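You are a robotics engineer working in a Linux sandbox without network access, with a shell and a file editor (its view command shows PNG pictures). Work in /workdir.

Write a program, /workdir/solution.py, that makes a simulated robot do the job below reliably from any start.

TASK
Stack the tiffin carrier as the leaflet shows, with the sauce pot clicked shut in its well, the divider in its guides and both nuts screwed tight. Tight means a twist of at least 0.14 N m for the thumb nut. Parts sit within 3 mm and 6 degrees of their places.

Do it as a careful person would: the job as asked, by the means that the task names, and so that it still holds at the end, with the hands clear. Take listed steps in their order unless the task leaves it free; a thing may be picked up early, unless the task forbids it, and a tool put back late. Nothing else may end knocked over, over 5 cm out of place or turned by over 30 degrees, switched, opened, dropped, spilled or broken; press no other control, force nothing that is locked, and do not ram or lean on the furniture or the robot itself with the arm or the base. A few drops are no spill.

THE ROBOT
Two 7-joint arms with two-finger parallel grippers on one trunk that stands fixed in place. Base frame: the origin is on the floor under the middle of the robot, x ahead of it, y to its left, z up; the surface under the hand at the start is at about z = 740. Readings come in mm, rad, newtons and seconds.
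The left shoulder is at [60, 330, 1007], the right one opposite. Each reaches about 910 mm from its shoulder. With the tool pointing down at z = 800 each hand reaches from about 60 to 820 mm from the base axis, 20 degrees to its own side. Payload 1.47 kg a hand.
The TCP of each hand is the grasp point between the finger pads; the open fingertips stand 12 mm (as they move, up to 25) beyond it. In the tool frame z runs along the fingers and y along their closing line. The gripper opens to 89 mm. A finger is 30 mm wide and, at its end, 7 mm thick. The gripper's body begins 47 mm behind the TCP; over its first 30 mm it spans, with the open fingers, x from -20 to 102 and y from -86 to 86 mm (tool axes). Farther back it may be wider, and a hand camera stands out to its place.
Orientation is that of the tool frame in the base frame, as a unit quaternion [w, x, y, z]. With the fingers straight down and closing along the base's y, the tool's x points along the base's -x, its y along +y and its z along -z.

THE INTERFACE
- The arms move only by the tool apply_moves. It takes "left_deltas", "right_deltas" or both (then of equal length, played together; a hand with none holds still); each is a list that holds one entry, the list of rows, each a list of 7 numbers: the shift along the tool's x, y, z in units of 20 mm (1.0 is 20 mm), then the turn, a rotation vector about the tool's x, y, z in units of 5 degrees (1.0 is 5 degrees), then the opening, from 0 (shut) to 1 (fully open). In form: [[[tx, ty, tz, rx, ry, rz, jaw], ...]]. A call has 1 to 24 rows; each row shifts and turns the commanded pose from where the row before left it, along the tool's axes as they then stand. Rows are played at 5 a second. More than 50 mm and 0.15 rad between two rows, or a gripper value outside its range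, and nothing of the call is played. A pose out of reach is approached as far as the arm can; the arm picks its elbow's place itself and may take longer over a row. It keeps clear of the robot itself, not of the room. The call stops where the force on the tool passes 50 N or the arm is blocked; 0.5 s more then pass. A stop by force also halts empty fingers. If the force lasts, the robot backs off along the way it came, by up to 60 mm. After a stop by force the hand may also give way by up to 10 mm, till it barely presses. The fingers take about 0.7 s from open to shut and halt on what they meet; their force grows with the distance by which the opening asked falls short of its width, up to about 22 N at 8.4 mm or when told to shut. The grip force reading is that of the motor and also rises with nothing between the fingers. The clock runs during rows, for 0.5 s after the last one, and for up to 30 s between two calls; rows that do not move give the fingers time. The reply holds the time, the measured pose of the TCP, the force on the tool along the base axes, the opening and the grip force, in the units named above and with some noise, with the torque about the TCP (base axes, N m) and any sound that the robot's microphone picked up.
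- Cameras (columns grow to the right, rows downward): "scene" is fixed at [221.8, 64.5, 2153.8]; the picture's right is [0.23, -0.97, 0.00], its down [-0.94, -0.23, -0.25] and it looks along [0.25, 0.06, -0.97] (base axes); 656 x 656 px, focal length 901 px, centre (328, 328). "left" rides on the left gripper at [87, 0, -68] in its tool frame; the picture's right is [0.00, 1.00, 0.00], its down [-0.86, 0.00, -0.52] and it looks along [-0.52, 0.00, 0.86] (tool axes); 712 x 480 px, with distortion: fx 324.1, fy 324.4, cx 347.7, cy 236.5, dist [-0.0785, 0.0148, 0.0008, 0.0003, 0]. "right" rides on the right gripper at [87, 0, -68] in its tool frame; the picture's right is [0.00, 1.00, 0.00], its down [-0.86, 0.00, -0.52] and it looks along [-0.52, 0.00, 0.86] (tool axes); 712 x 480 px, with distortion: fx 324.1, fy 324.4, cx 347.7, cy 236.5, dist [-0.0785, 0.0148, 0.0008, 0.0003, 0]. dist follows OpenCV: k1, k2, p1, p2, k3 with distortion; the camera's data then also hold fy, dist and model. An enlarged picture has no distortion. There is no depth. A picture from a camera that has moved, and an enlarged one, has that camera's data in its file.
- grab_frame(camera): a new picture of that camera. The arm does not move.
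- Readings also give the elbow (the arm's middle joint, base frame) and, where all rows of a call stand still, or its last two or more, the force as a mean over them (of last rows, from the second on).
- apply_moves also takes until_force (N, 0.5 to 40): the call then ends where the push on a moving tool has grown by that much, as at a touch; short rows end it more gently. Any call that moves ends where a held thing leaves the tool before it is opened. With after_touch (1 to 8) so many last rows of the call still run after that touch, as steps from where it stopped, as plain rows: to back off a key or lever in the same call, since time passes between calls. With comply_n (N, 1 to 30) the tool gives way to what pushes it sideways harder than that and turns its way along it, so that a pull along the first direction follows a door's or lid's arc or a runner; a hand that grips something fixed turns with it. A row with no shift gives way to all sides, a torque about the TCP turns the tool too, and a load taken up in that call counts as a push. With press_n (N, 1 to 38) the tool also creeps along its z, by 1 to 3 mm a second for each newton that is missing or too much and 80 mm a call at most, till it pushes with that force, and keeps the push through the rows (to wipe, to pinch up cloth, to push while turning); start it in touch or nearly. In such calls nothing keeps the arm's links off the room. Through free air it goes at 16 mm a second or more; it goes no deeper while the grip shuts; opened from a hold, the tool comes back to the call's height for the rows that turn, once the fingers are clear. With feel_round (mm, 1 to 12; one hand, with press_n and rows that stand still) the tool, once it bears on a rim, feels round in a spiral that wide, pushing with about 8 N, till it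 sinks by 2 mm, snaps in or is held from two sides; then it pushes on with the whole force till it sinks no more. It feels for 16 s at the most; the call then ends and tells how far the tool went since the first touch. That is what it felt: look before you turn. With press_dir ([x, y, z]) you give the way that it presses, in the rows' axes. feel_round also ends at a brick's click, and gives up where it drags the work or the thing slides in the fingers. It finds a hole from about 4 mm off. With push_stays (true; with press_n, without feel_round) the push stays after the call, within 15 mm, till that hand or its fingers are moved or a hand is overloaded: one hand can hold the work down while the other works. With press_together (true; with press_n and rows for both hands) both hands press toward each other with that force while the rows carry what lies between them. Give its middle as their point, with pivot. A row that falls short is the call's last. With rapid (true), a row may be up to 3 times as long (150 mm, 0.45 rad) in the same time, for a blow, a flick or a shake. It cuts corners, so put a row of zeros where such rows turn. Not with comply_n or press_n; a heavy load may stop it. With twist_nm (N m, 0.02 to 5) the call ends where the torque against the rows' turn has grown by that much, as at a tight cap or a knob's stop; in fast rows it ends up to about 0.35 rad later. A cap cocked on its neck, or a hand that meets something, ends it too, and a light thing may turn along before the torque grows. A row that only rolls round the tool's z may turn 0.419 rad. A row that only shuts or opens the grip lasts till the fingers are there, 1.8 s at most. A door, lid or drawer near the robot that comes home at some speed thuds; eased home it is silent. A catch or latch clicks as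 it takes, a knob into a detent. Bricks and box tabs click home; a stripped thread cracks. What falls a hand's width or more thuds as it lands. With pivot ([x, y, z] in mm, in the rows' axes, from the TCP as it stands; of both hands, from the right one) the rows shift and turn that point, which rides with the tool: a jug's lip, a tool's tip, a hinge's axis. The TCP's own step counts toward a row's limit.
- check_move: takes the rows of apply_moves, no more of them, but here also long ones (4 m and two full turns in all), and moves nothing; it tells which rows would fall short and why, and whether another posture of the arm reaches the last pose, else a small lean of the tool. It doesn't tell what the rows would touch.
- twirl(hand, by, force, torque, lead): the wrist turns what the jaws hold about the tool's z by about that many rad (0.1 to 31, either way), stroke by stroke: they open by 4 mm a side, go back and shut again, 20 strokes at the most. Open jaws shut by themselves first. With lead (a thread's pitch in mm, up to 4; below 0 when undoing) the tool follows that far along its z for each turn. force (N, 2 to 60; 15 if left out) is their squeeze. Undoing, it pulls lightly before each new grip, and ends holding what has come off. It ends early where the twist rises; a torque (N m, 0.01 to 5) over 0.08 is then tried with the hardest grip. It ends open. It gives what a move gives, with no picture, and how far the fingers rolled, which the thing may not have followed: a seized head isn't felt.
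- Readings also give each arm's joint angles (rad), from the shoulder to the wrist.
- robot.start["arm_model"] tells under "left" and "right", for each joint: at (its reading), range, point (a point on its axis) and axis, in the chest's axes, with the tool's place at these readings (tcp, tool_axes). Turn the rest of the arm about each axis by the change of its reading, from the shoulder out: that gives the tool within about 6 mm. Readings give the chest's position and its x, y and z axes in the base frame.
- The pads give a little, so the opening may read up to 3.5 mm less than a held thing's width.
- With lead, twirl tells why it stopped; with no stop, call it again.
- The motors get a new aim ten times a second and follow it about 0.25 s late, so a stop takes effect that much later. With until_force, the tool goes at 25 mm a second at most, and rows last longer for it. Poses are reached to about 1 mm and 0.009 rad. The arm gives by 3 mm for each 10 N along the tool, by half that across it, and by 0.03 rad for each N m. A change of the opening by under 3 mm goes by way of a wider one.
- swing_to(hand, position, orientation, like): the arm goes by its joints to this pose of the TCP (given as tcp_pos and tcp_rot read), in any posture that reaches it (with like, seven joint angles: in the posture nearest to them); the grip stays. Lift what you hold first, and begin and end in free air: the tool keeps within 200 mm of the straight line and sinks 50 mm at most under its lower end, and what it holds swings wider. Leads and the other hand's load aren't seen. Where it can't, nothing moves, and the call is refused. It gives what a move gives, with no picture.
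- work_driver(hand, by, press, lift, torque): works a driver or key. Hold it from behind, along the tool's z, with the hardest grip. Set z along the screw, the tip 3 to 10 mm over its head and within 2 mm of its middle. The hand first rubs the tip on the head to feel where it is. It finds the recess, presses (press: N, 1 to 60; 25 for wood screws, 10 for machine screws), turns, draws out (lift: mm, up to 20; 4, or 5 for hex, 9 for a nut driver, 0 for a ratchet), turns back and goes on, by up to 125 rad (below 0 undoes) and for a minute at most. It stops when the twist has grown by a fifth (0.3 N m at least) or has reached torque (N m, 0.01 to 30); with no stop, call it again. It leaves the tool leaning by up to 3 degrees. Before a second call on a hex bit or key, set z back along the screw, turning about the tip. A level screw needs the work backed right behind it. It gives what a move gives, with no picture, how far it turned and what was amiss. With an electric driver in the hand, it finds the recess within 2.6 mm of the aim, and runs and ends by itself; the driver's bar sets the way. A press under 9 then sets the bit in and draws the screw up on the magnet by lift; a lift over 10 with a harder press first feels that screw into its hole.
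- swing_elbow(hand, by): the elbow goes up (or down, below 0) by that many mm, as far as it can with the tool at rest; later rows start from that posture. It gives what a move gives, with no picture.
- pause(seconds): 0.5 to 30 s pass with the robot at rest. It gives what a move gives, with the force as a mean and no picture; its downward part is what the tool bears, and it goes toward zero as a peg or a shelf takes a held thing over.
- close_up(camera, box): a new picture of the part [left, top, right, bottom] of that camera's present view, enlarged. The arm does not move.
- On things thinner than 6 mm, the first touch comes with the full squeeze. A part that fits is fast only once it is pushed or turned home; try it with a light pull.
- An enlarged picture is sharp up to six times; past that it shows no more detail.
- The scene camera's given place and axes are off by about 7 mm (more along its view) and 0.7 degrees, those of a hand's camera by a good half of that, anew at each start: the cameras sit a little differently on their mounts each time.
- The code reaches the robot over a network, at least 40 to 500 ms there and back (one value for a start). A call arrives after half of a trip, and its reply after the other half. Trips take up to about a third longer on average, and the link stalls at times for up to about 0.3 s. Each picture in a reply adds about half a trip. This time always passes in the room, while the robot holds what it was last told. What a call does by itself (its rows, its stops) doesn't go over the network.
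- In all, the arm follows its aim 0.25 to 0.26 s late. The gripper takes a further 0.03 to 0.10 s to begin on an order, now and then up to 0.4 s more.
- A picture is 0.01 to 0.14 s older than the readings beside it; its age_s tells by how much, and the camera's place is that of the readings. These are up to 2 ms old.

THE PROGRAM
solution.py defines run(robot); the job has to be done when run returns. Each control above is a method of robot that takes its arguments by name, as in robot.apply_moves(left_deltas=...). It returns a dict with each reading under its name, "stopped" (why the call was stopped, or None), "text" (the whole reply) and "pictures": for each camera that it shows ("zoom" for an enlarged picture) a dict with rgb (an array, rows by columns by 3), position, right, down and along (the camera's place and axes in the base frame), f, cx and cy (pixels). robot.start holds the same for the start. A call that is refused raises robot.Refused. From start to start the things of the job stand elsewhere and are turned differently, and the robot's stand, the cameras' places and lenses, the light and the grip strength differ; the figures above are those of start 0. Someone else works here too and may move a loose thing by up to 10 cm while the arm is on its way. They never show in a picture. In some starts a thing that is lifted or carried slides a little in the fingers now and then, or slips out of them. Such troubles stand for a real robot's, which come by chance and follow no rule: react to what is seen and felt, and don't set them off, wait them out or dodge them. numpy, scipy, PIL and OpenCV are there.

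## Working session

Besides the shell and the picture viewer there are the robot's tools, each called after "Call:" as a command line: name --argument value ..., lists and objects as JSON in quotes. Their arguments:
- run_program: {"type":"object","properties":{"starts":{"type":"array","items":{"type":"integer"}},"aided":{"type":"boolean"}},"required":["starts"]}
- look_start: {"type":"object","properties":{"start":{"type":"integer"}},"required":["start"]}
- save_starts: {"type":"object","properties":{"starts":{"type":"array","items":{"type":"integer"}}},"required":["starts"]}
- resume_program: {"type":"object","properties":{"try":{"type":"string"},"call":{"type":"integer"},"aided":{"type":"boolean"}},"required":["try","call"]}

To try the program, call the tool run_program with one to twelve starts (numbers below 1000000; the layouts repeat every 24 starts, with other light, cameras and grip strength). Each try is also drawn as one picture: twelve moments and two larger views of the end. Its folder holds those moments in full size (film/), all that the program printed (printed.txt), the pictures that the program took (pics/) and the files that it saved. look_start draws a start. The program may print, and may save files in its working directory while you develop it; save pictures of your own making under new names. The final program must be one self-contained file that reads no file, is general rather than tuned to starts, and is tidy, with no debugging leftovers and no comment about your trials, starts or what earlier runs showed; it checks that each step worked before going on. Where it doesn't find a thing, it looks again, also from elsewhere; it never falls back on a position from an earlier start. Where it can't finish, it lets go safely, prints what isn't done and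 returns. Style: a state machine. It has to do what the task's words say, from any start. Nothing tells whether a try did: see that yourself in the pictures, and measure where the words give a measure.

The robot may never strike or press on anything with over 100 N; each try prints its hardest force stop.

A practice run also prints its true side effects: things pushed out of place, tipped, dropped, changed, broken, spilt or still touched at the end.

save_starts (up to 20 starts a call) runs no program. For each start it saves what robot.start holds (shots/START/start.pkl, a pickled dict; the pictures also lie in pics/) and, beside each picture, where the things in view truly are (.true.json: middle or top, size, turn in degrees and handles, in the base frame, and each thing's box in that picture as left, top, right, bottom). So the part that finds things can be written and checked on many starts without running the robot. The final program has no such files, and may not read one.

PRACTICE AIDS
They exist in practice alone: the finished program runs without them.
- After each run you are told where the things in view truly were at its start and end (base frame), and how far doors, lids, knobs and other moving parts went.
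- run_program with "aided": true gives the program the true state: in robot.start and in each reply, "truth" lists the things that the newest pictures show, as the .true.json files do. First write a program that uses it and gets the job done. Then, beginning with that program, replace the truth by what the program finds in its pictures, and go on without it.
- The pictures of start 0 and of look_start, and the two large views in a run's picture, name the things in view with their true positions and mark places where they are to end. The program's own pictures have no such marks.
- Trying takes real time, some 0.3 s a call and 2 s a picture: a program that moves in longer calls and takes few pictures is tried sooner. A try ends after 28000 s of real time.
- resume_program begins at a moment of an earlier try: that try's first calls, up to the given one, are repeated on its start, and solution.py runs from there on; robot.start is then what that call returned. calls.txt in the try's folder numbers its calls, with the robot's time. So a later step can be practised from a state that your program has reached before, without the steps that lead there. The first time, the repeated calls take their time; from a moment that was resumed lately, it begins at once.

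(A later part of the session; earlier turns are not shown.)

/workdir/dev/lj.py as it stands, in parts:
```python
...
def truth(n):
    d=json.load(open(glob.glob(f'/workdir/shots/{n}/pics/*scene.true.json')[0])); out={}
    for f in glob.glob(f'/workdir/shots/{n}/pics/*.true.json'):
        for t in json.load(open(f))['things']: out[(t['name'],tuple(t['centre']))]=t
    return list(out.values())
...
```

```bash
cd /workdir; cat src/g_job.py
```

```text
# ------------------------------------------------------------------------------- state machine

STATIONS = [np.array([x, y, TABLE_Z])
            for x, y in ((620, 330), (520, 60), (700, -85), (740, 180), (400, 330), (400, -60))]
TRIES_PER_STEP = 9


class State(Enum):
    SURVEY = auto()
    CALIBRATE = auto()
    FIND_CARRIER = auto()
    FIND_PART = auto()
    PICK = auto()
    SET_DOWN = auto()
    ALIGN = auto()
    ENTER = auto()
    SEAT = auto()
    SCREW = auto()
    CHECK = auto()
    RETAKE = auto()
    RECOVER = auto()
    GIVE_UP = auto()
    FINISH = auto()
    DONE = auto()


class Job:
    """The state machine. Each state is a method that returns the next state."""

    def __init__(self, robot):
        self.room = Room()
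        self.readings = Readings(robot.start)
        self.left, self.right = (Arm(robot, side, self.readings, self.room) for side in ('left', 'right'))
        self.arm = self.left
        self.sighted = {}
        self.stacked = []
        self.failed_picks = []
        self.frame = self.place = self.pick = self.spot = self.mouth = self.seat = self.released = None
        self.troubles = 0
        self.state = State.SURVEY

    @property
    def step(self):
        return STEPS[len(self.stacked)]

    def run(self):
        while self.state is not State.DONE:
            try:
                self.state = getattr(self, 'state_' + self.state.name.lower())()
            except Trouble as trouble:
                print(f'{self.state.name}: {trouble}')
                self.state = self.after(trouble)
        for step in STEPS[len(self.stacked):]:
            print(f'Not done: the {step.kind.name}')

    def after(self, trouble):
        """The state to go on with when the present one has run into trouble."""
        self.troubles += 1
        if self.state is State.PICK:
            self.failed_picks.append(self.place @ self.pick.on_part)
        if self.state in (State.GIVE_UP, State.FINISH):
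            return State(self.state.value + 1)
        return State.GIVE_UP if self.troubles >= TRIES_PER_STEP else trouble.remedy or State.RECOVER

    def step_done(self, place):
        self.stacked.append((self.step.kind, place))
        self.set_frame(self.frame)
        self.troubles, self.failed_picks = 0, []

    def use(self, arm):
        if arm is not self.arm:
            self.arm.park()
            self.arm = arm

    # ---- looking

    def look_down(self, point, distance=380, aslant=False):
        arm = self.arm
        arm.rise()
        if arm.load is None and arm.opening < FULL_OPENING:
            arm.grip(FULL_OPENING)
        arm.travel(arm.viewpoint(point, distance, aslant))
        view = arm.past_load(arm.camera.wide())
        self.room.note([view], (point, 0.6 * distance))
        return view

    def measure(self, kind, guess, slack, edges=None):
        """The exact pose of a part that stands level near `guess`, or None if it isn't there."""
        camera, edges = self.arm.camera, edges or kind.edges
        view = self.arm.past_load(camera.of(edges, guess, slack + 4))
        place, agreement = fit([view], edges, guess, on_table(kind, slack))
        if not camera.calibrated:
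            fine = freedom(np.eye(3), (5, 5, 5), (0.02, 0.02, 0.02))
            agreement = fit([view], edges, place, freedom(np.eye(3), (2, 2, 6)), fine)[1]
        return place if agreement > 0.55 else None

    def sight(self, view, kind):
        if kind is FRAME and self.stacked:
            return spot_carrier(view, self.top_tin[2, 3])
        return [place for place in spot(view, kind) if kind is FRAME or self.room.is_open_table(place[:3, 3])]

    def locate(self, kind, edges=None):
        """Look where a part was last seen, then all over the table; return its pose and the view.

        The tins differ by their outsides, so these are looked at aslant.
        """
        aslant = kind in TINS
        for point in [*self.sighted[kind], *STATIONS]:
            view = self.look_down(point, aslant=aslant)
            for rough in sorted(self.sight(view, kind), key=lambda place: np.linalg.norm(place[:3, 3] - point)):
                if np.linalg.norm(rough[:3, 3] - point) > 40:
                    point, view = rough[:3, 3], self.look_down(rough[:3, 3], aslant=aslant)
                if aslant and tin_colour(view, rough) is not kind:
                    continue
                place = self.measure(kind, rough, 10, edges)
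                if place is not None:
                    self.note_sighting(kind, place[:3, 3])
                    return place, view
        raise Trouble(f'the {kind.name} is nowhere to be seen')

    def forget_sighting(self, kind, point):
        self.sighted[kind] = [other for other in self.sighted[kind] if np.linalg.norm(other - point) > 30]

    def note_sighting(self, kind, point):
        self.forget_sighting(kind, point)
        self.sighted[kind].insert(0, point)

    # ---- the carrier

    def place_of(self, kind):
        return next(place for other, place in self.stacked if other is kind)

    @property
    def top_tin(self):
        return [place for kind, place in self.stacked if kind in TINS][-1]

    def set_frame(self, frame):
        """Take over a new pose of the frame; what is stacked on it has moved along."""
        if self.stacked:
            frame = level_pose(frame[:3, 3], yaw_of(self.frame) + wrap(yaw_of(frame) - yaw_of(self.frame), np.pi))
            self.stacked = [(kind, frame @ inverse(self.frame) @ place) for kind, place in self.stacked]
        self.frame = frame
        self.sighted[FRAME] = [frame[:3, 3]]
        self.room.set_carrier(frame, self.stacked)

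    def posts(self, eye):
        """The edges of the posts that bear no nut, where they stand out of the stack."""
        tops = [place[2, 3] - TABLE_Z + (BAR_TOP if kind is HANDLE else TIN_HEIGHT + 4)
                for kind, place in self.stacked if kind in (*TINS, HANDLE)]
        bare = [step.x for step in STEPS[len(self.stacked):] if step.kind is NUT]
        return post_edges(eye, max([28, *tops]) + 2, bare)

    def carrier_edges(self, eye):
        if not self.stacked:
            return frame_edges(eye)
        if any(kind is HANDLE for kind, _ in self.stacked):
            size = (42, 81, 12, HANDLE_Z + BAR_TOP)
        else:
            size = (61, 80, 11, self.top_tin[2, 3] - TABLE_Z + EAR_TOP)
        return self.posts(eye) + [edge for side in (-1, 1) for edge in lug(side, *size, holed=False)]

    def guide(self):
        """The model and the pose of the thing that leads this step's part to its seat."""
        step = self.step
        if step.guide is not FRAME:
            return step.guide.edges, self.place_of(step.guide)
        if step.kind is NUT:
            return (lambda eye: post_edges(eye, NUT_Z + 2, [step.x])), self.frame
        return self.posts, self.frame

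    # ---- the part in the fingers

    def read_hold(self, view, kind, guess, slack):
        """The part's pose in the tool's frame as the picture has it, and how well the edges agree."""
        loose = freedom(view.tool, (slack, 0, slack), (0, 0.02 * slack, 0))
        fine = freedom(view.tool, (2, 0.3, 2), (0.01, 0.04, 0.01))
        place, agreement = fit([view], kind.edges, view.tool @ guess, loose, fine, view.tool[:3, 3])
        return inverse(view.tool) @ place, agreement

    def take_hold(self, kind, place):
        """Measure how the fingers hold a part while it still stands on the table."""
        view = self.arm.camera.of(kind.edges, place, 8)
        place, agreement = fit([view], kind.edges, place, on_table(kind, 4))
        if agreement < 0.45:
            raise Trouble(f'the {kind.name} does not sit in the fingers as planned')
        hold = inverse(view.tool) @ place
        self.arm.load = Load(kind, hold, self.read_hold(view, kind, hold, 1)[0], self.arm.width)

    def check_hold(self):
        """Look whether the part has slid in the fingers, and take that over."""
        arm, load = self.arm, self.arm.load
        view = arm.camera.of(load.kind.edges, arm.tool @ load.seen, 10)
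        arm.expect_load()
        seen, agreement = self.read_hold(view, load.kind, load.seen, 3)
        if agreement < 0.8:
            seen, agreement = max((seen, agreement), self.read_hold(view, load.kind, load.seen, 12),
                                  key=lambda reading: reading[1])
        if agreement < 0.4:
            raise Trouble(f'the {load.kind.name} does not show in the fingers')
        slide = moved(seen, load.kind.outline) - moved(load.seen, load.kind.outline)
        if np.linalg.norm(slide, axis=1).max() > 1.0:
            load.hold, load.seen = seen @ inverse(load.seen) @ load.hold, seen

    def let_go(self, spare):
        arm = self.arm
        arm.grip(arm.load.width + spare)
        self.released, arm.load = arm.load, None
        arm.glide(arm.aim @ pose((0, 0, -45)), step=12)

    def set_down(self, spot):
        arm, kind = self.arm, self.arm.load.kind
        arm.travel(self.over(spot, 60))
        self.check_hold()
        if arm.lower(self.over(spot, 6), 5, 5):
            raise Trouble(f'something stands where the {kind.name} is to be set down')
        arm.lower(self.over(spot, -4), 1, 2)
        self.note_sighting(kind, spot[:3, 3])
        self.let_go(2 * self.pick.grip.margin)

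    def withdraw(self):
        """Take the hand up and away: with its load if it still has one, else open."""
        arm = self.arm
        arm.rest()
        if not arm.holds_load:
            arm.load = None
            arm.grip(max(arm.opening, arm.width + RELEASE))
        elif arm.tool[2, 3] < CRUISE_Z - 40:
            arm.lower(raised(arm.tool, min(CRUISE_Z - 40 - arm.tool[2, 3], 150)), 5, 10, comply_n=2)
        arm.rise()

    def over(self, place, height):
        """The tool's pose that holds its load so high over a place."""
        return raised(place, height) @ inverse(self.arm.load.hold)

    @property
    def height(self):
        """How far the part in the fingers is over its seat."""
        return (self.arm.tool @ self.arm.load.hold)[2, 3] - self.seat[2, 3]

    def find_nut(self, height):
        """The pose of the nut between the open fingers, expected so high over its seat."""
        guess = level_pose([*self.arm.tool[:2, 3], self.seat[2, 3] + height])
        view = self.arm.camera.of(nut_edges, guess, 12)
        nut, agreement = fit([view], nut_edges, guess, freedom(np.eye(3), (2, 2, 5)))
        if agreement < 0.6:
            raise Trouble('the nut is no longer on its post')
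        return nut

    # ---- states

    def state_survey(self):
        self.room.find_wall(self.left.camera.view(self.left.camera.shot))
        self.right.park()
        self.left.park()
        views = [self.look_down(point, 400) for point in STATIONS[:3]]
        self.room.find_leaflet(views)
        self.room.note(views)
        for kind in {FRAME, *(step.kind for step in STEPS)}:
            roughs = [(view, rough) for view in views for rough in self.sight(view, kind)]
            if kind in TINS:
                roughs = [(view, rough) for view, rough in roughs if tin_colour(view, rough)] or roughs
            self.sighted[kind] = likeliest([rough[:3, 3] for _, rough in roughs])
        self.set_frame(self.locate(FRAME)[0])
        return State.CALIBRATE

    def state_calibrate(self):
        for arm, kind in ((self.left, GREEN_TIN), (self.right, PINK_TIN)):
            if not arm.camera.calibrated:
                self.use(self.left)
                tin = self.locate(kind)[0]
                self.use(arm)
                arm.calibrate_camera(tin)
        return State.FIND_CARRIER

    def state_find_carrier(self):
        self.use(self.left)
        self.set_frame(self.locate(FRAME, self.carrier_edges)[0])
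        return State.FIND_PART if self.arm.load is None else State.ALIGN

    def state_find_part(self):
        self.use(self.left)
        kind = self.step.kind
        self.place, view = self.locate(kind)
        if view.share(moved(self.frame, ring(50, 0)), 'table') > 0.3:
            raise Trouble('the carrier has been moved')
        self.room.clear(kind, self.place, view)
        for self.pick in picks(self.left, self.right, kind, self.place, self.failed_picks):
            if not self.pick.relayed:
                return State.PICK
            self.spot = free_place(self.pick, self.left, kind, self.place)
            if self.spot is not None:
                self.room.clear(kind, self.place, self.look_down(self.spot[:3, 3]))
                self.spot = free_place(self.pick, self.left, kind, self.place)
            if self.spot is not None:
                return State.PICK
        raise Trouble(f'the {kind.name} is out of reach')

    def state_pick(self):
        arm, pick, kind = self.pick.arm, self.pick, self.step.kind
        self.use(arm)
        arm.grip(pick.opening)
        arm.travel(pick.hover(self.place))
        place = self.measure(kind, self.place, 4)
        if place is None:
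            raise Trouble(f'the {kind.name} is no longer where it was')
        tool = place @ pick.on_part
        arm.glide(tool @ pose((0, 0, -35)), step=15)
        if arm.lower(tool, 5, 6):
            raise Trouble(f'the fingers met something beside the {kind.name}')
        arm.grip(0)
        if not -4 < arm.width - pick.grip.width < 2 + 30 * tilt_of(pick.tip) or arm.width < 1:
            raise Trouble(f'the fingers closed to {arm.width} mm on the {kind.name}')
        self.take_hold(kind, place @ pick.tip)
        self.forget_sighting(kind, place[:3, 3])
        arm.glide(shifted(arm.aim, 25 * (place @ pick.tip)[:3, 2]), step=8)
        return State.SET_DOWN if pick.relayed else State.ALIGN

    def state_set_down(self):
        self.set_down(self.spot)
        return State.FIND_PART

    def state_align(self):
        arm, step = self.arm, self.step
        edges, guide = self.guide()
        seat = best_seat(arm, step, guide)
        arm.travel(lookout(arm, over_posts(seat, arm.load), edges, guide))
        self.check_hold()
        view = arm.past_load(arm.camera.of(edges, guide, 8))
        freedoms = freedom(np.eye(3), (3, 3, 0)) if step.kind is NUT else on_table(step.guide, 3)
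        guide, agreement = fit([view], edges, guide, freedoms)
        if agreement < 0.4:
            raise Trouble(f'the {step.guide.name} is not where it was', State.FIND_CARRIER)
        if step.guide is FRAME:
            self.set_frame(guide)
        self.mouth = min(seats(step, guide), key=lambda other: abs(wrap(yaw_of(other) - yaw_of(seat))))
        self.seat = self.mouth
        if step.nests:
            below, agreement = fit([view], tin_edges, self.place_of(step.nests), on_table(step.nests, 2))
            offset = (below[:3, 3] - self.mouth[:3, 3]) * [1, 1, 0]
            if agreement > 0.5:
                self.seat = shifted(self.mouth, offset / max(1, np.linalg.norm(offset)))
        arm.glide(over_posts(self.mouth, arm.load))
        return State.ENTER

    def state_enter(self):
        """Bring the part into its guide and down to a little over its seat."""
        arm, step = self.arm, self.step
        arm.glide(self.over(self.mouth, min(step.entry + 25, POST_TOP + 14 - step.z)),
                  self.over(self.mouth, step.entry + 8), step=15)
        self.check_hold()
        if step.entry < 12:
            return State.SEAT
        arm.glide(self.over(self.mouth, step.entry + 4), step=4)
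        if arm.lower(self.over(self.mouth, step.entry - 7), 1, 4, comply_n=2):
            arm.rub(2, 2)
        self.check_hold()
        print('entered', self.height - step.entry, 'tilt', tilt_of(arm.tool @ arm.load.hold) / DEG)
        if self.height + step.kind.radius * tilt_of(arm.tool @ arm.load.hold) > step.entry - 2.5:
            raise Trouble(f'the {step.kind.name} does not find its way in')
        lowest = THREAD_RUN - 4 if step.kind is NUT else 8
        for _ in range(3):
            if self.height > lowest + 2:
                arm.lower(self.over(self.mouth, lowest), min(4, step.entry / 12), 6, comply_n=2)
            print('slid', self.height)
            if self.height < 9.5:
                return State.SCREW if step.kind is NUT else State.SEAT
            arm.rub(1.5, 2)
        raise Trouble(f'the {step.kind.name} sticks on its way down')

    def is_seated(self):
        self.check_hold()
        print('height', self.height, 'tilt', tilt_of(self.arm.tool @ self.arm.load.hold) / DEG)
        return self.height < 1.3

    def state_seat(self):
        """Push the part home, and let go of it only when it is there."""
        arm, step = self.arm, self.step
        snaps = self.readings.snaps
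        if step.nests:
            arm.lower(self.over(self.seat, 6), 1, step.push)
        for radius in (1.5, 2.5, None):
            arm.lower(self.over(self.seat, -6 - step.push / 2), 1, step.push)
            if self.readings.snaps > snaps or self.is_seated():
                self.let_go(RELEASE)
                return State.CHECK
            if radius:
                arm.rub(radius, 2)
        raise Trouble(f'the {step.kind.name} does not go down to its seat')

    def state_screw(self):
        """Turn the nut down its thread till it is tight on the handle's bar."""
        arm = self.arm
        self.released, arm.load = arm.load or self.released, None
        for _ in range(4):
            stop = arm.twirl(25.0)
            nut = self.find_nut(THREAD_RUN / 3)
            height = nut[2, 3] - self.seat[2, 3]
            print('nut height', height, stop)
            if stop and 'torque asked' in stop and height < 1.5:
                arm.glide(arm.aim @ pose((0, 0, -45)), step=12)
                self.step_done(nut)
                return State.FIND_CARRIER if len(self.stacked) < len(STEPS) else State.FINISH
            arm.lower(pose(raised(nut, self.released.hold[2, 3])[:3, 3], arm.aim[:3, :3]), 2, 5)
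            if stop and height >= 1.5:
                arm.twirl(-3.0)
        raise Trouble('the nut does not come tight', State.GIVE_UP)

    def state_check(self):
        """Look whether the part sits in its seat now that the fingers are off it."""
        arm, kind = self.arm, self.step.kind
        arm.glide(raised(arm.tool, 25), step=15)
        place = self.measure(kind, self.seat, 3)
        if place is None or np.linalg.norm(place[:3, 3] - self.seat[:3, 3]) > 2.5:
            raise Trouble(f'the {kind.name} does not sit in its seat', State.RETAKE)
        self.step_done(place)
        return State.FIND_PART

    def state_retake(self):
        """Take a part again that has not come to rest in its seat."""
        arm = self.arm
        tool = self.seat @ inverse(self.released.hold)
        arm.glide(raised(tool, 35), step=15)
        arm.lower(tool, 3, 4)
        arm.grip(0)
        arm.load = self.released
        self.check_hold()
        return State.SEAT

    def state_recover(self):
        """Get the hand free, so that the step can begin anew."""
        self.withdraw()
        load = self.arm.load
        if self.frame is None:
            return State.SURVEY
        if load is None:
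            return State.FIND_CARRIER if self.right.camera.calibrated else State.CALIBRATE
        if load.kind is DIVIDER or not self.pick.relayed and self.troubles % 3:
            return State.ALIGN
        self.spot = free_place(self.pick, self.left, load.kind, self.place)
        if self.spot is None:
            raise Trouble(f'there is no free spot to set the {load.kind.name} down')
        return State.SET_DOWN

    def state_give_up(self):
        """Put what the hand holds back where it was taken from."""
        self.withdraw()
        if self.arm.load is not None:
            self.set_down(self.place)
        return State.FINISH

    def state_finish(self):
        arm = self.arm
        if arm.holds_load:
            arm.lower(raised(arm.tool, TABLE_Z - arm.tool[2, 3]), 5, 3)
            self.let_go(RELEASE)
        arm.load = None
        arm.park()
        return State.DONE


def run(robot):
    Job(robot).run()
```

```bash
cd /workdir; cat dev/harness.py dev/ld.py dev/sh.py dev/log.sh dev/lj.py dev/ed.py; ls dev
```

```text
# ================================================================ development harness
import re, sys, pickle, time, traceback, os, io
np.set_printoptions(precision=2, suppress=True, linewidth=200)
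NAMES={'tiffin frame':FRAME,'green tiffin tin':GREEN_TIN,'yellow tiffin tin':YELLOW_TIN,'pink tiffin tin':PINK_TIN,'divider':DIVIDER,'sauce pot':POT,'sauce pot stopper':STOPPER,'tiffin lid':LID,'tiffin handle':HANDLE,'thumb nut':NUT}
class Spy:
    def __init__(s, robot): s.r=robot; s.start=robot.start; s.Refused=robot.Refused; s.n=0; s.truth=None; s.side='left'; s.pic=0
    def __getattr__(s, name):
        f=getattr(s.r,name)
        def g(**k):
            s.n+=1
            try: r=f(**k)
            except s.r.Refused as e: print(f'  #{s.n} {name} REFUSED',e,{a:b for a,b in k.items() if 'deltas' not in a}); raise
            side=k.get('hand') or k.get('camera') or ('right' if 'right_deltas' in k else 'left' if 'left_deltas' in k else s.side); s.side=side
            if 'truth' in r: s.truth=r['truth']
            if name in('grab_frame','close_up'): print(f'  #{s.n} {name} {k.get("box","")}'); s.pic=s.n; return r
            rows=k.get(side+'_deltas',[[]])[0]; opt={a:b for a,b in k.items() if a not in('hand','position','orientation','like','seconds') and 'deltas' not in a}
            known=('t:','left_','right_','chest','left joints allow','right joints allow')
            extra=' | '.join(l for l in r['text'].split('\n') if l and not l.startswith(known))
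            extra=re.sub(r' \((left|right) hand\)','',extra); extra=re.sub(r'the force on the tool changed by as much as was asked[^|]*','TOUCH ',extra)
            if side+'_tcp_pos' in r:
                print(f'  #{s.n} {r["t"]:.0f}s {name[:5]}{len(rows) or ""} {side[0]} {r[side+"_tcp_pos"]} w{r[side+"_width"]} F{r.get(side+"_mean force",r[side+"_wrist_force"])} M{r[side+"_ft_torque"]} {opt or ""} {extra[:400]}')
            else: print(f'  #{s.n} {name} {r["text"][:400]}')
            return r
        return g
class Saver(pickle.Pickler):
    def persistent_id(s,o):
        if isinstance(o,Spy): return ('robot',0)
        if isinstance(o,State): return ('state',o.name)
        if isinstance(o,Step): return ('step',STEPS.index(o))
        if isinstance(o,(Kind,type)) or callable(o):
            for n,v in globals().items():
                if v is o and (isinstance(o,Kind) or getattr(o,'__module__',None)==Job.__module__): return ('global',n)
class Loader(pickle.Unpickler):
    def persistent_load(s,p):
        return SPY if p[0]=='robot' else State[p[1]] if p[0]=='state' else STEPS[p[1]] if p[0]=='step' else globals()[p[1]]
_view_init=View.__init__
def _vi(s,shot,*a,**k): _view_init(s,shot,*a,**k); s.shot=shot; s.n=SPY.pic if SPY else 0
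View.__init__=_vi; SPY=None; QUIET=[0]
_fit=fit
def true_of(kind,near):
    ts=[t for t in (SPY.truth or []) if NAMES.get(t['name']) is kind] if not isinstance(SPY.truth,dict) else [t for t in SPY.truth['things'] if NAMES.get(t['name']) is kind]
    return min(ts,key=lambda t:np.linalg.norm(np.array(t['centre'][:2])-near[:2])) if ts else None
def fit(views,edges,guess,loose,fine=None,origin=None):
    place,ag=_fit(views,edges,guess,loose,fine,origin)
    if QUIET[0]: return place,ag
    who=sys._getframe(1).f_code.co_name; name=getattr(edges,'__name__','posts').replace('<lambda>','posts')
    d=inverse(guess)@place
    print(f' FIT {who} {name} #{views[-1].n} at {place[:3,3]} yaw {yaw_of(place)/DEG:.1f} tilt {tilt_of(place)/DEG:.1f} moved {place[:3,3]-guess[:3,3]} {rotvec_of(d)/DEG} agree {ag:.2f}')
    if PICTURES:
        for v in views:
            cv2.imwrite(f'f{v.n:04d}_{who}_{name}.jpg',overlay(v,[(edges,place)],v.shot['rgb']))
            keep=dict(shot={k:x for k,x in v.shot.items() if k!='rgb'},camera=v.camera,scale=v.scale,neutral=v.neutral,tool=v.tool,mask=np.packbits(v.mask),guess=guess,place=place,loose=loose,fine=fine,origin=origin,edges=name,who=who,n=v.n)
            FITS.append(keep)
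    return place,ag
FITS=[]; T0=time.time()
_calibrate=calibrate
def calibrate(views,tin):
    m0=inverse(views[0].tool)@views[0].camera; QUIET[0]=1
    try: ag=_calibrate(views,tin)
    finally: QUIET[0]=0
    d=inverse(m0)@inverse(views[0].tool)@views[0].camera
    print(f' CAL {len(views)} views agree {ag:.2f} shift {d[:3,3]} turn {rotvec_of(d)/DEG} scale {views[0].scale:.4f}'); return ag
_spot=spot
def spot(view,kind,*a,**k):
    f=_spot(view,kind,*a,**k); print(f' SPOT #{view.n} {kind.name}:',' '.join(f'{p[:2,3].round()}' for p in f)); return f
def dump_room(job):
    r=job.room; im=np.full(r.taken.shape+(3,),230,np.uint8); im[r.taken]=(60,60,60); im[r.gap_to_tall<0]=(0,0,200); im[:,r.cells[0,:,1]>=r.wall_y]=(200,100,0)
    cv2.imwrite(f'room{SPY.n:04d}.png',cv2.resize(im[::-1,::-1],None,fx=2,fy=2,interpolation=cv2.INTER_NEAREST))
def _wrap_state(name):
    f=getattr(Job,name)
    def g(job):
        SPY.t0=time.time()
        print(f'== {name} step {len(job.stacked)} call {SPY.n} real {time.time()-T0:.0f}')
        if SAVE:
            with open(f's{SPY.n}.pkl','wb') as o: Saver(o).dump(job)
        if name in('state_pick','state_calibrate'): dump_room(job)
        if name=='state_pick': p=job.pick; print(' PICK',p.arm.side,'lean',round(np.arccos(-p.on_part[2,2])/DEG),'skew',round(tilt_of(p.tip)/DEG),'at',(job.place@p.on_part)[:3,3],'heading',round(yaw_of(job.place@p.on_part)/DEG),'gap',round(p.room_at(job.place),1),'relay',job.spot[:2,3] if p.relayed else None)
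        if STOP and STOP(job): return State.DONE
        try: return f(job)
        except Trouble as e: print('!! TROUBLE',name,e); raise
    setattr(Job,name,g)
for _n in [n for n in vars(Job) if n.startswith('state_')]: _wrap_state(_n)
def fix_job(job):
    r=job.room
    if r.cells[0,0,0]!=WORK_X[0]:
        n=Room(); k=n.taken.shape[0]-r.taken.shape[0]; n.wall_y=r.wall_y; n.pillars=r.pillars
        n.taken[k:]=r.taken; n.gap_to_loose=n._gaps(n.taken); n.gap_to_tall=np.pad(r.gap_to_tall,((k,0),(0,0)),'edge'); r.__dict__.update(n.__dict__)
        job.stacked=[(kd,level_pose([*p[:2,3],TABLE_Z+st.z],yaw_of(p))) for (kd,p),st in zip(job.stacked,STEPS)]
    job.__dict__.setdefault('failed_picks',[])
    job.left.swivels=(30*DEG,50*DEG,70*DEG)
_keep=Arm.keep_aim
def keep_aim(s,c):
    d=s.tool[:3,3]-c[:3,3]; TRACK.append((SPY.n,*d))
    if np.linalg.norm(d)>2: print('   miss',d)
    _keep(s,c)
Arm.keep_aim=keep_aim; TRACK=[]
def run(robot):
    global SPY
    real=sys.stdout; sys.stdout=open('out.txt','w',buffering=1); SPY=Spy(robot)
    try:
        if RESUME:
            job=Loader(open(RESUME,'rb')).load(); SPY.n=int(os.path.basename(RESUME)[1:-4])
            for a in(job.left,job.right): a.at_rest=False
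            job.left.rest()
            fix_job(job)
        else: job=Job(SPY)
        (EXPERIMENT or Job.run)(job)
    except Exception: traceback.print_exc(file=sys.stdout); print(traceback.format_exc()[-300:],file=real)
    finally:
        pickle.dump(FITS,open('fits.pkl','wb')); pickle.dump(TRACK,open('track.pkl','wb')); sys.stdout=real
        print(''.join(l for l in open('out.txt') if l.startswith(('!!','Not done'))).replace('!! TROUBLE state_','')[-300:])
import pickle,time,sys,glob
exec(''.join(open(f).read() for f in sorted(glob.glob('/workdir/src/*.py')))+open('/workdir/dev/ov.py').read()+open('/workdir/dev/runs.py').read())
np.set_printoptions(precision=2,suppress=True,linewidth=180)
def mkview(d,rgb=None):
    shot=dict(d['shot']); 
    if rgb is not None: shot['rgb']=rgb
    v=View(shot,d['camera'],d['scale'],d['neutral']); v.tool=d['tool']; v.shot=shot; v.n=d['n']
    if 'mask' in d: v.mask=np.unpackbits(d['mask'])[:v.mask.size].reshape(v.mask.shape)
    return v
def fits(n):
    run=rundir(n); pm=picmap(run); out={}
    for d in pickle.load(open(run+'/fits.pkl','rb')):
        d['load']=lambda d=d: mkview(d,cv2.imread(pm[d['n']])[:,:,::-1]); out[d['n']]=d
    return out
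import sys,cv2,numpy as np,glob
exec(open('/workdir/dev/ov.py').read()+open('/workdir/dev/runs.py').read())
run=rundir(sys.argv[1]); pm=picmap(run); ims=[]; cols=2; w=None
for a in sys.argv[2:]:
    if a[0]=='c': cols=int(a[1:]); continue
    if a[0]=='w': w=int(a[1:]); continue
    if a[0]=='@': run=rundir(a[1:]); pm=picmap(run); continue
    raw=a[0]=='r'; n=int(a.lstrip('r'))
    f=[] if raw else sorted(glob.glob(f'{run}/f{n:04d}_*.jpg'))
    if f: i=cv2.imread(f[-1])
    else: i=cv2.imread(pm[n]); i=np.clip(i*1.35,0,255).astype(np.uint8)
    cv2.putText(i,a,(5,20),0,0.7,(255,0,255),2); ims.append(i)
sheet(ims,'/workdir/dev/o.png',cols,w)
#!/bin/bash
# log.sh RUN[:START] [FROM [TO]] : compact log
r=${1%%:*}; s=${1#*:}; [ "$s" = "$1" ] && s='*'
f=$(ls -d /workdir/runs/$(printf %03d $r)_start$s | head -1)/out.txt
awk -v a=${2:-0} -v b=${3:-99999} '{ if (match($0,/^  #[0-9]+/)) n=substr($0,4,RLENGTH-3)+0; if (n>=a && n<=b) print }' $f | grep -v -E "grab_frame|close_up" | cut -c1-${W:-230}
# exec after ld.py: loadjob(path)
class _L(pickle.Unpickler):
    def persistent_load(s,p): return None if p[0]=='robot' else State[p[1]] if p[0]=='state' else STEPS[p[1]] if p[0]=='step' else globals()[p[1]]
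def loadjob(path): return _L(open(path,'rb')).load()
def truth(n):
    d=json.load(open(glob.glob(f'/workdir/shots/{n}/pics/*scene.true.json')[0])); out={}
    for f in glob.glob(f'/workdir/shots/{n}/pics/*.true.json'):
        for t in json.load(open(f))['things']: out[(t['name'],tuple(t['centre']))]=t
    return list(out.values())
import json
def sub(f,a,b,n=1):
    f={'a':'a_base','b':'b_parts','c':'c_vision','d':'d_room','e':'e_arm','f':'f_plan','g':'g_job'}.get(f,f); f=f if '/' in f else f'/workdir/src/{f}.py'
    s=open(f).read(); assert s.count(a)==n,(f,a,s.count(a)); open(f,'w').write(s.replace(a,b))
def between_marks(f,a,b,new):
    f={'a':'a_base','b':'b_parts','c':'c_vision','d':'d_room','e':'e_arm','f':'f_plan','g':'g_job'}.get(f,f); f=f if '/' in f else f'/workdir/src/{f}.py'
    s=open(f).read(); assert s.count(a)==1,(a,s.count(a)); i=s.index(a); j=s.index(b,i+1) if b else len(s); open(f,'w').write(s[:i]+new+s[j:])
cal0.pkl
col.py
ed.py
fake.py
h1.py
h2.py
harness.py
ld.py
lib0.py
lj.py
log.sh
m2.py
m3.py
m4.py
m5.py
m6.py
m7.py
m8.py
meas.py
o.png
o2.png
ov.py
reach.py
runs.py
sh.py
t1.py
t2.py
tcal.py
tcal2.py
tdet.py
tik.py
v1.py
v2.py
v3.py
v4.py
x1.py
x2.py
x3.py
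x4.py
```

```bash
cd /workdir; for s in 4 16 13; do echo "=========== $s"; W=170 dev/log.sh 15:$s 0 75 | grep -v -E "SPOT #[0-9]+ (nut|lid|handle|divider|stopper|sauce)" | grep -v -E "^  #" | head -60; done
```

```text
=========== 4
== state_survey step 0 call 0 real 0
 SPOT #8 frame: [634. 218.] [726. 466.] [514. -55.]
 SPOT #11 frame: [632. 221.] [524. -24.]
 SPOT #14 frame: [504.  -7.]
 SPOT #8 yellow tin: [634. 230.] [716. 453.]
 SPOT #11 yellow tin: [622. 206.] [524. -14.]
 SPOT #14 yellow tin: 
 SPOT #8 green tin: [634. 230.]
 SPOT #11 green tin: [622. 206.] [524. -14.]
 SPOT #14 green tin: 
 SPOT #8 pink tin: [634. 230.] [524. -18.]
 SPOT #11 pink tin: [622. 206.] [524. -14.]
 SPOT #14 pink tin: [523. -14.]
 SPOT #18 frame: [633. 218.] [722. 478.] [512. -45.]
 FIT measure frame_edges #19 at [634.   218.73 740.  ] yaw 96.9 tilt 0.0 moved [1.   1.23 0.  ] [0.   0.   0.85] agree 0.70
 FIT measure frame_edges #19 at [633.66 218.74 739.75] yaw 96.8 tilt 0.3 moved [-0.35  0.   -0.25] [ 0.23 -0.2  -0.07] agree 0.82
== state_calibrate step 0 call 19 real 101
 SPOT #24 green tin: [648. 216.]
 SPOT #29 green tin: [634. 188.]
 SPOT #34 green tin: [649. 230.] [388. 426.]
 FIT measure tin_edges #40 at [391.26 426.79 740.  ] yaw 176.1 tilt 0.0 moved [3.26 0.29 0.  ] [0.   0.   0.14] agree 0.91
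 FIT measure tin_edges #40 at [391.77 427.15 741.42] yaw 176.2 tilt 0.2 moved [0.51 0.36 1.42] [-0.22  0.    0.03] agree 0.99
 CAL 8 views agree 0.99 shift [-3.4  -0.73  0.7 ] turn [0.24 0.12 0.19] scale 0.9994
 SPOT #70 pink tin: [637. 186.] [528. -14.]
 FIT measure tin_edges #71 at [527.55 -14.37 740.  ] yaw 28.4 tilt 0.0 moved [0.05 0.13 0.  ] [0.   0.   0.41] agree 0.99
=========== 16
== state_survey step 0 call 0 real 1
 SPOT #8 pink tin: [644. 154.] [556. 356.]
 SPOT #11 pink tin: [630. 126.] [448. -73.]
 SPOT #14 pink tin: 
 SPOT #8 yellow tin: [644. 154.] [556. 356.] [746. 330.]
 SPOT #11 yellow tin: [630. 126.] [738. 323.]
 SPOT #14 yellow tin: 
 SPOT #8 green tin: [644. 154.] [556. 356.]
 SPOT #11 green tin: [630. 126.] [564. 359.]
 SPOT #14 green tin: 
 SPOT #8 frame: [680. -78.] [646. 136.] [548. 358.] [758. 328.]
 SPOT #11 frame: [640. 134.] [760. 350.] [568. 389.] [440. -86.]
 SPOT #14 frame: 
 SPOT #18 frame: [643. 136.] [751. 347.]
 FIT measure frame_edges #19 at [643.99 136.81 740.  ] yaw 82.2 tilt 0.0 moved [0.99 1.31 0.  ] [0.   0.   0.22] agree 0.68
 FIT measure frame_edges #19 at [643.98 135.52 734.85] yaw 82.2 tilt 0.1 moved [-0.01 -1.29 -5.15] [-0.06 -0.02  0.02] agree 0.83
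== state_calibrate step 0 call 19 real 91
 SPOT #24 green tin: [650. 159.] [554. 356.] [742. 328.]
 SPOT #34 green tin: [656. 158.] [554. 354.] [742. 329.]
 SPOT #49 green tin: [640. 118.]
 SPOT #54 green tin: [670. -82.] [639. 107.]
 SPOT #59 green tin: [560. 358.] [646. 136.]
 SPOT #69 green tin: [553. 354.]
=========== 13
== state_survey step 0 call 0 real 0
 SPOT #8 frame: [642.  36.] [570. 198.] [574. 441.] [775. 432.]
 SPOT #11 frame: [583. 473.] [568. 203.] [364.  26.]
 SPOT #14 frame: 
 SPOT #8 pink tin: [575. 212.] [580. 430.]
 SPOT #11 pink tin: [564. 190.] [379.  30.]
 SPOT #14 pink tin: 
 SPOT #8 green tin: [575. 212.] [580. 430.]
 SPOT #11 green tin: [577. 434.] [564. 190.]
 SPOT #14 green tin: 
 SPOT #8 yellow tin: [575. 212.] [580. 430.] [761. 423.]
 SPOT #11 yellow tin: [564. 190.]
 SPOT #14 yellow tin: 
 SPOT #18 frame: [580. 460.] [570. 202.] [781. 450.]
 FIT measure frame_edges #19 at [570.75 201.88 740.  ] yaw -0.7 tilt 0.0 moved [ 1.25 -0.12  0.  ] [ 0.    0.   -0.73] agree 0.71
 FIT measure frame_edges #19 at [569.98 201.39 743.89] yaw -0.5 tilt 0.4 moved [-0.76 -0.48  3.89] [-0.37 -0.09  0.18] agree 0.83
== state_calibrate step 0 call 19 real 94
 SPOT #24 green tin: [588. 225.] [580. 430.] [762. 420.]
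 SPOT #34 green tin: [590. 214.] [578. 432.] [769. 430.]
 FIT measure tin_edges #40 at [580.43 430.76 740.  ] yaw 87.4 tilt 0.0 moved [ 1.93 -1.74  0.  ] [ 0.    0.   -0.59] agree 0.62
 FIT measure tin_edges #40 at [583.31 429.7  746.6 ] yaw 87.5 tilt 0.5 moved [ 2.89 -1.06  6.6 ] [-0.32  0.33  0.14] agree 0.96
 CAL 8 views agree 0.70 shift [-1.22 -1.13  3.44] turn [-0.08 -0.54 -0.07] scale 0.9952
!! TROUBLE state_calibrate the left camera could not be calibrated
CALIBRATE: the left camera could not be calibrated
== state_recover step 0 call 65 real 181
== state_calibrate step 0 call 67 real 186
 SPOT #71 green tin: [588. 224.] [580. 430.] [762. 420.]
```

```bash
cd /workdir; python3 dev/sh.py 15:16 r8 r24 r29 r59 c2 w712; cat dev/runs.py dev/ov.py; ls shots
```

```text
import glob,re,os
def rundir(n):
    r,_,s=str(n).partition(':'); return glob.glob(f'/workdir/runs/{int(r):03d}_start{s or "*"}')[0]
def picmap(run):
    calls=[int(m.group(1)) for l in open(run+'/out.txt') if (m:=re.match(r'  #(\d+) (grab_frame|close_up)',l)) and 'REFUSED' not in l]
    files=sorted(glob.glob(run+'/pics/*.png'),key=lambda f:int(os.path.basename(f).split('_')[0]))
    files=[f for f in files if not os.path.basename(f).startswith('000')]
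    return dict(zip(calls[::-1],files[::-1]))
def overlay(view, items, raw=None, zoom=1):
    img=np.clip((view.rgb if raw is None else np.asarray(raw,np.float32))*1.6,0,255).astype(np.uint8)[:,:,::-1].copy()
    if zoom!=1: img=cv2.resize(img,None,fx=zoom,fy=zoom,interpolation=cv2.INTER_CUBIC)
    for n,(edges,place) in enumerate(items):
        pts=edges if isinstance(edges,np.ndarray) else np.vstack([g.points for g in edges(moved(inverse(place),view.eye))])
        for u in (view.project(moved(place,pts))+0.5)*zoom-0.5:
            if np.all(np.abs(u)<5000): cv2.circle(img,(int(round(u[0]*8)),int(round(u[1]*8))),8,[(0,0,255),(0,255,0),(255,128,0),(0,255,255)][n%4],-1,cv2.LINE_AA,3)
    return img
def sheet(imgs,name,cols=2,w=None):
    if w: imgs=[cv2.resize(i,(w,int(i.shape[0]*w/i.shape[1])),interpolation=cv2.INTER_AREA) for i in imgs]
    H=max(i.shape[0] for i in imgs); W=max(i.shape[1] for i in imgs)
    rows=-(-len(imgs)//cols); S=np.zeros((rows*H,cols*W,3),np.uint8)
    for k,i in enumerate(imgs): S[k//cols*H:k//cols*H+i.shape[0],k%cols*W:k%cols*W+i.shape[1]]=i
    cv2.imwrite(name,S)
def dims(pairs, edges, reach=0.7, names=None):
    """pairs: (view, place). For each edge group the outward and z offset that fits best."""
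    n=len(edges(moved(inverse(pairs[0][1]),pairs[0][0].eye)))
    for g in range(n):
        A=[];b=[]
        for v,P in pairs:
            E=edges(moved(inverse(P),v.eye))
            if g>=len(E): continue
            e=E[g]; tr=Trace(v,lambda eye:[e],P,2*reach)
            if not len(tr.points): continue
            off,w=edge_rows(tr,reach)
            keep=v.shows(moved(P,e.points),6); out=(e.outward@P[:3,:3].T)[keep]
            g1=((v.project(tr.points+1e-2*out)-tr.pixels)*tr.normals).sum(1)/1e-2
            g2=((v.project(tr.points+1e-2*P[:3,2])-tr.pixels)*tr.normals).sum(1)/1e-2
            A.append(np.c_[g1,g2]*w[:,None]); b.append(off*w)
        if not A: continue
        A=np.vstack(A); b=np.concatenate(b); x=np.linalg.lstsq(np.vstack([A,0.5*np.eye(2)]),np.r_[b,0,0],rcond=None)[0]
        print(g,np.round(e.points.mean(0),1),'out %.2f dz %.2f'%tuple(x),'rms %.2f'%np.sqrt(np.mean((A@x-b)**2)),len(b))
0
1
10
11
12
13
14
15
16
17
18
19
2
20
21
22
23
3
4
5
6
7
8
9
```

View /workdir/dev/o.png

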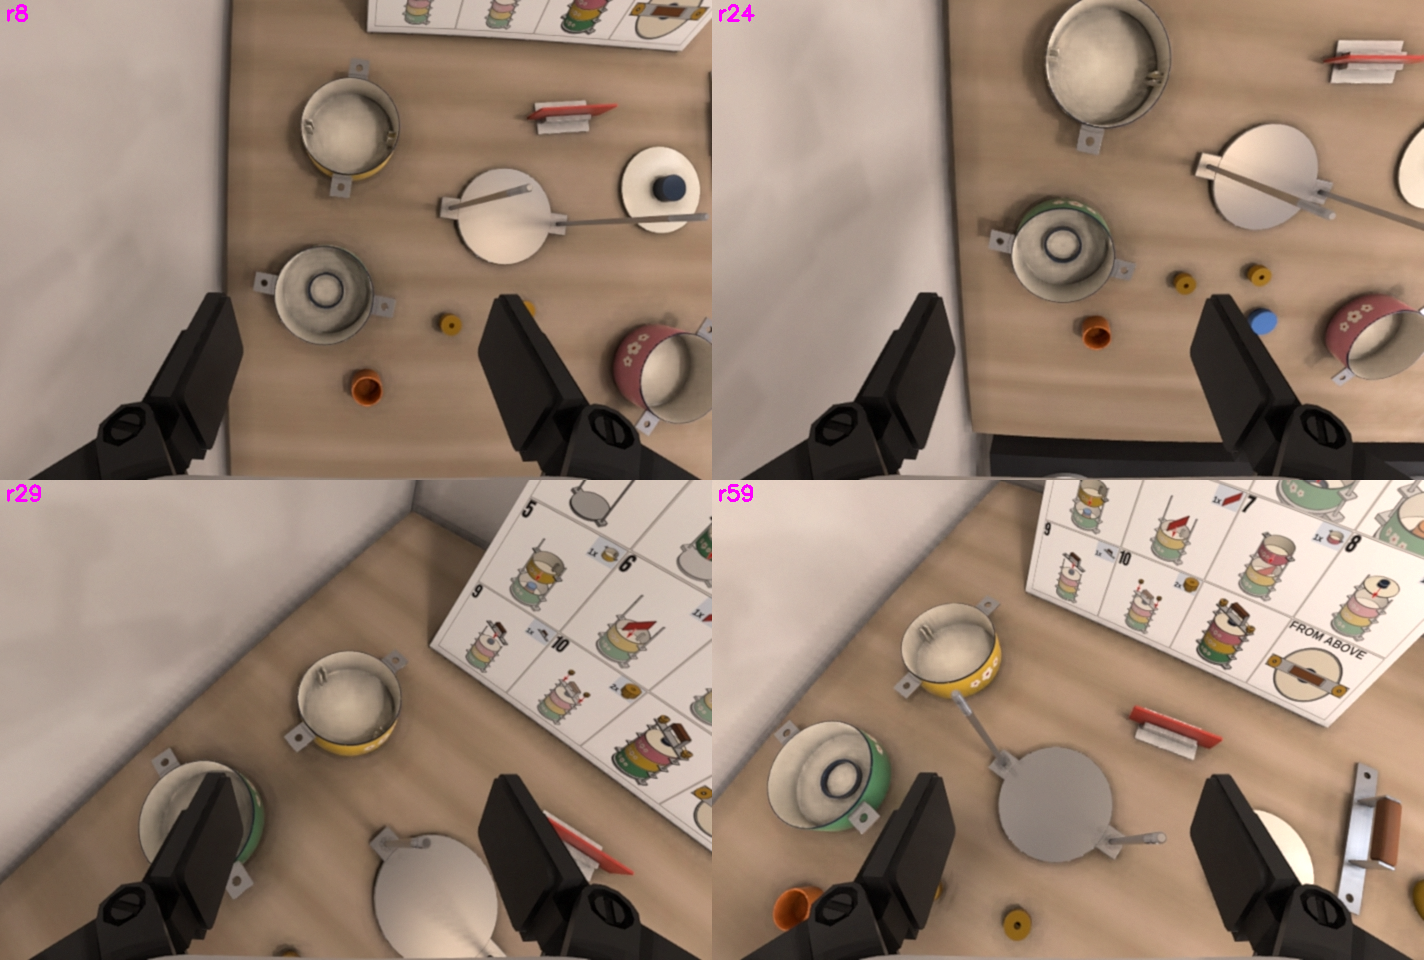

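```bash
cd /workdir; ls runs; ls runs/015_start16/pics | head -12; cat runs/015_start16/pics/$(ls runs/015_start16/pics | grep json | sed -n 5p); python3 - <<'E'
exec(open('dev/ld.py').read()); exec(open('dev/lj.py').read())
for t in truth(16): print(t)
E
```

```text
003_start0
004_start0
005_start0
006_start0
007_start0
008_start0
009_start0
010_start0
011_start0
011_start1
012_start0
012_start11
012_start12
012_start15
012_start2
012_start5
013_start12
014_start12
015_start1
015_start10
015_start13
015_start14
015_start16
015_start17
015_start3
015_start4
015_start6
015_start7
015_start8
015_start9
000_left.json
000_left.png
000_right.json
000_right.png
000_scene.json
000_scene.png
010_left.json
010_left.png
013_left.json
013_left.png
017_left.json
017_left.png
{"position": [521.6, 61.6, 1139.8], "right": [-0.505, -0.8632, 0.0003], "down": [-0.8632, 0.505, 0.0039], "along": [-0.0035, 0.0018, -1.0], "f": 324.1, "cx": 347.7, "cy": 236.5, "fy": 324.4, "dist": [-0.0785, 0.0148, 0.0008, 0.0003, 0], "model": "radial", "age_s": 0.034}{'name': 'tiffin frame', 'centre': [644.0, 143.0, 832.0], 'size': [162.0, 120.0, 184.0], 'yaw': -98.0, 'tilt': 0, 'foot_top_z': [740.0, 924.0], 'box': [234, 261, 342, 409]}
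{'name': 'green tiffin tin', 'centre': [552.0, 363.0, 762.0], 'size': [160.0, 113.0, 45.0], 'yaw': 79.0, 'tilt': 0, 'foot_top_z': [740.0, 785.0], 'box': [385, 209, 506, 294]}
{'name': 'yellow tiffin tin', 'centre': [741.0, 335.0, 762.0], 'size': [160.0, 113.0, 45.0], 'yaw': -8.0, 'tilt': 0, 'foot_top_z': [740.0, 785.0], 'box': [375, 314, 446, 385]}
{'name': 'pink tiffin tin', 'centre': [451.0, -65.0, 762.0], 'size': [160.0, 113.0, 45.0], 'yaw': -34.0, 'tilt': 0, 'foot_top_z': [740.0, 785.0], 'box': [49, 123, 161, 238]}
{'name': 'divider', 'centre': [772.0, 64.0, 761.0], 'size': [98.0, 3.0, 34.0], 'yaw': -85.0, 'tilt': 0, 'foot_top_z': [744.0, 778.0], 'box': [240, 346, 280, 365]}
{'name': 'sauce pot', 'centre': [434.0, 313.0, 752.0], 'size': [36.0, 36.0, 25.0], 'yaw': -40.0, 'tilt': 0, 'foot_top_z': [740.0, 765.0], 'box': [399, 147, 433, 182]}
{'name': 'tiffin lid', 'centre': [682.0, -71.0, 752.0], 'size': [112.0, 112.0, 24.0], 'yaw': -8.0, 'tilt': 0, 'foot_top_z': [740.0, 764.0], 'box': [129, 282, 197, 334]}
{'name': 'tiffin handle', 'centre': [763.0, -164.0, 761.0], 'size': [162.0, 24.0, 43.0], 'yaw': 2.0, 'tilt': 0, 'foot_top_z': [740.0, 783.0], 'box': [104, 305, 152, 371]}
{'name': 'sauce pot stopper', 'centre': [460.0, 94.0, 747.0], 'size': [36.0, 36.0, 15.0], 'yaw': -53.0, 'tilt': 0, 'foot_top_z': [740.0, 755.0], 'box': [221, 168, 252, 197]}
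{'name': 'thumb nut', 'centre': [528.0, 120.0, 748.0], 'size': [25.0, 25.0, 17.0], 'yaw': 67.0, 'tilt': 0, 'foot_top_z': [740.0, 757.0], 'box': [253, 221, 274, 241]}
{'name': 'thumb nut', 'centre': [512.0, 212.0, 748.0], 'size': [25.0, 25.0, 17.0], 'yaw': 112.0, 'tilt': 0, 'foot_top_z': [740.0, 757.0], 'box': [322, 211, 341, 231]}
{'name': 'pink hood', 'centre': [560.0, -255.0, 763.0], 'size': [48.0, 48.0, 46.0], 'yaw': -90.0, 'tilt': 0, 'foot_top_z': [740.0, 786.0], 'box': [-8, 231, 46, 271]}
{'name': 'teal hood', 'centre': [645.0, -255.0, 763.0], 'size': [48.0, 48.0, 46.0], 'yaw': -90.0, 'tilt': 0, 'foot_top_z': [740.0, 786.0], 'box': [22, 275, 70, 315]}
{'name': 'pink collar', 'centre': [560.0, -340.0, 749.0], 'size': [49.0, 49.0, 19.0], 'yaw': -90.0, 'tilt': 0, 'foot_top_z': [740.0, 759.0], 'box': [-26, 231, -3, 262]}
{'name': 'yellow hood', 'centre': [730.0, -255.0, 763.0], 'size': [48.0, 48.0, 46.0], 'yaw': -90.0, 'tilt': 0, 'foot_top_z': [740.0, 786.0], 'box': [48, 314, 91, 351]}
{'name': 'teal collar', 'centre': [645.0, -340.0, 749.0], 'size': [49.0, 49.0, 19.0], 'yaw': -90.0, 'tilt': 0, 'foot_top_z': [740.0, 759.0], 'box': [-13, 275, 25, 304]}
```

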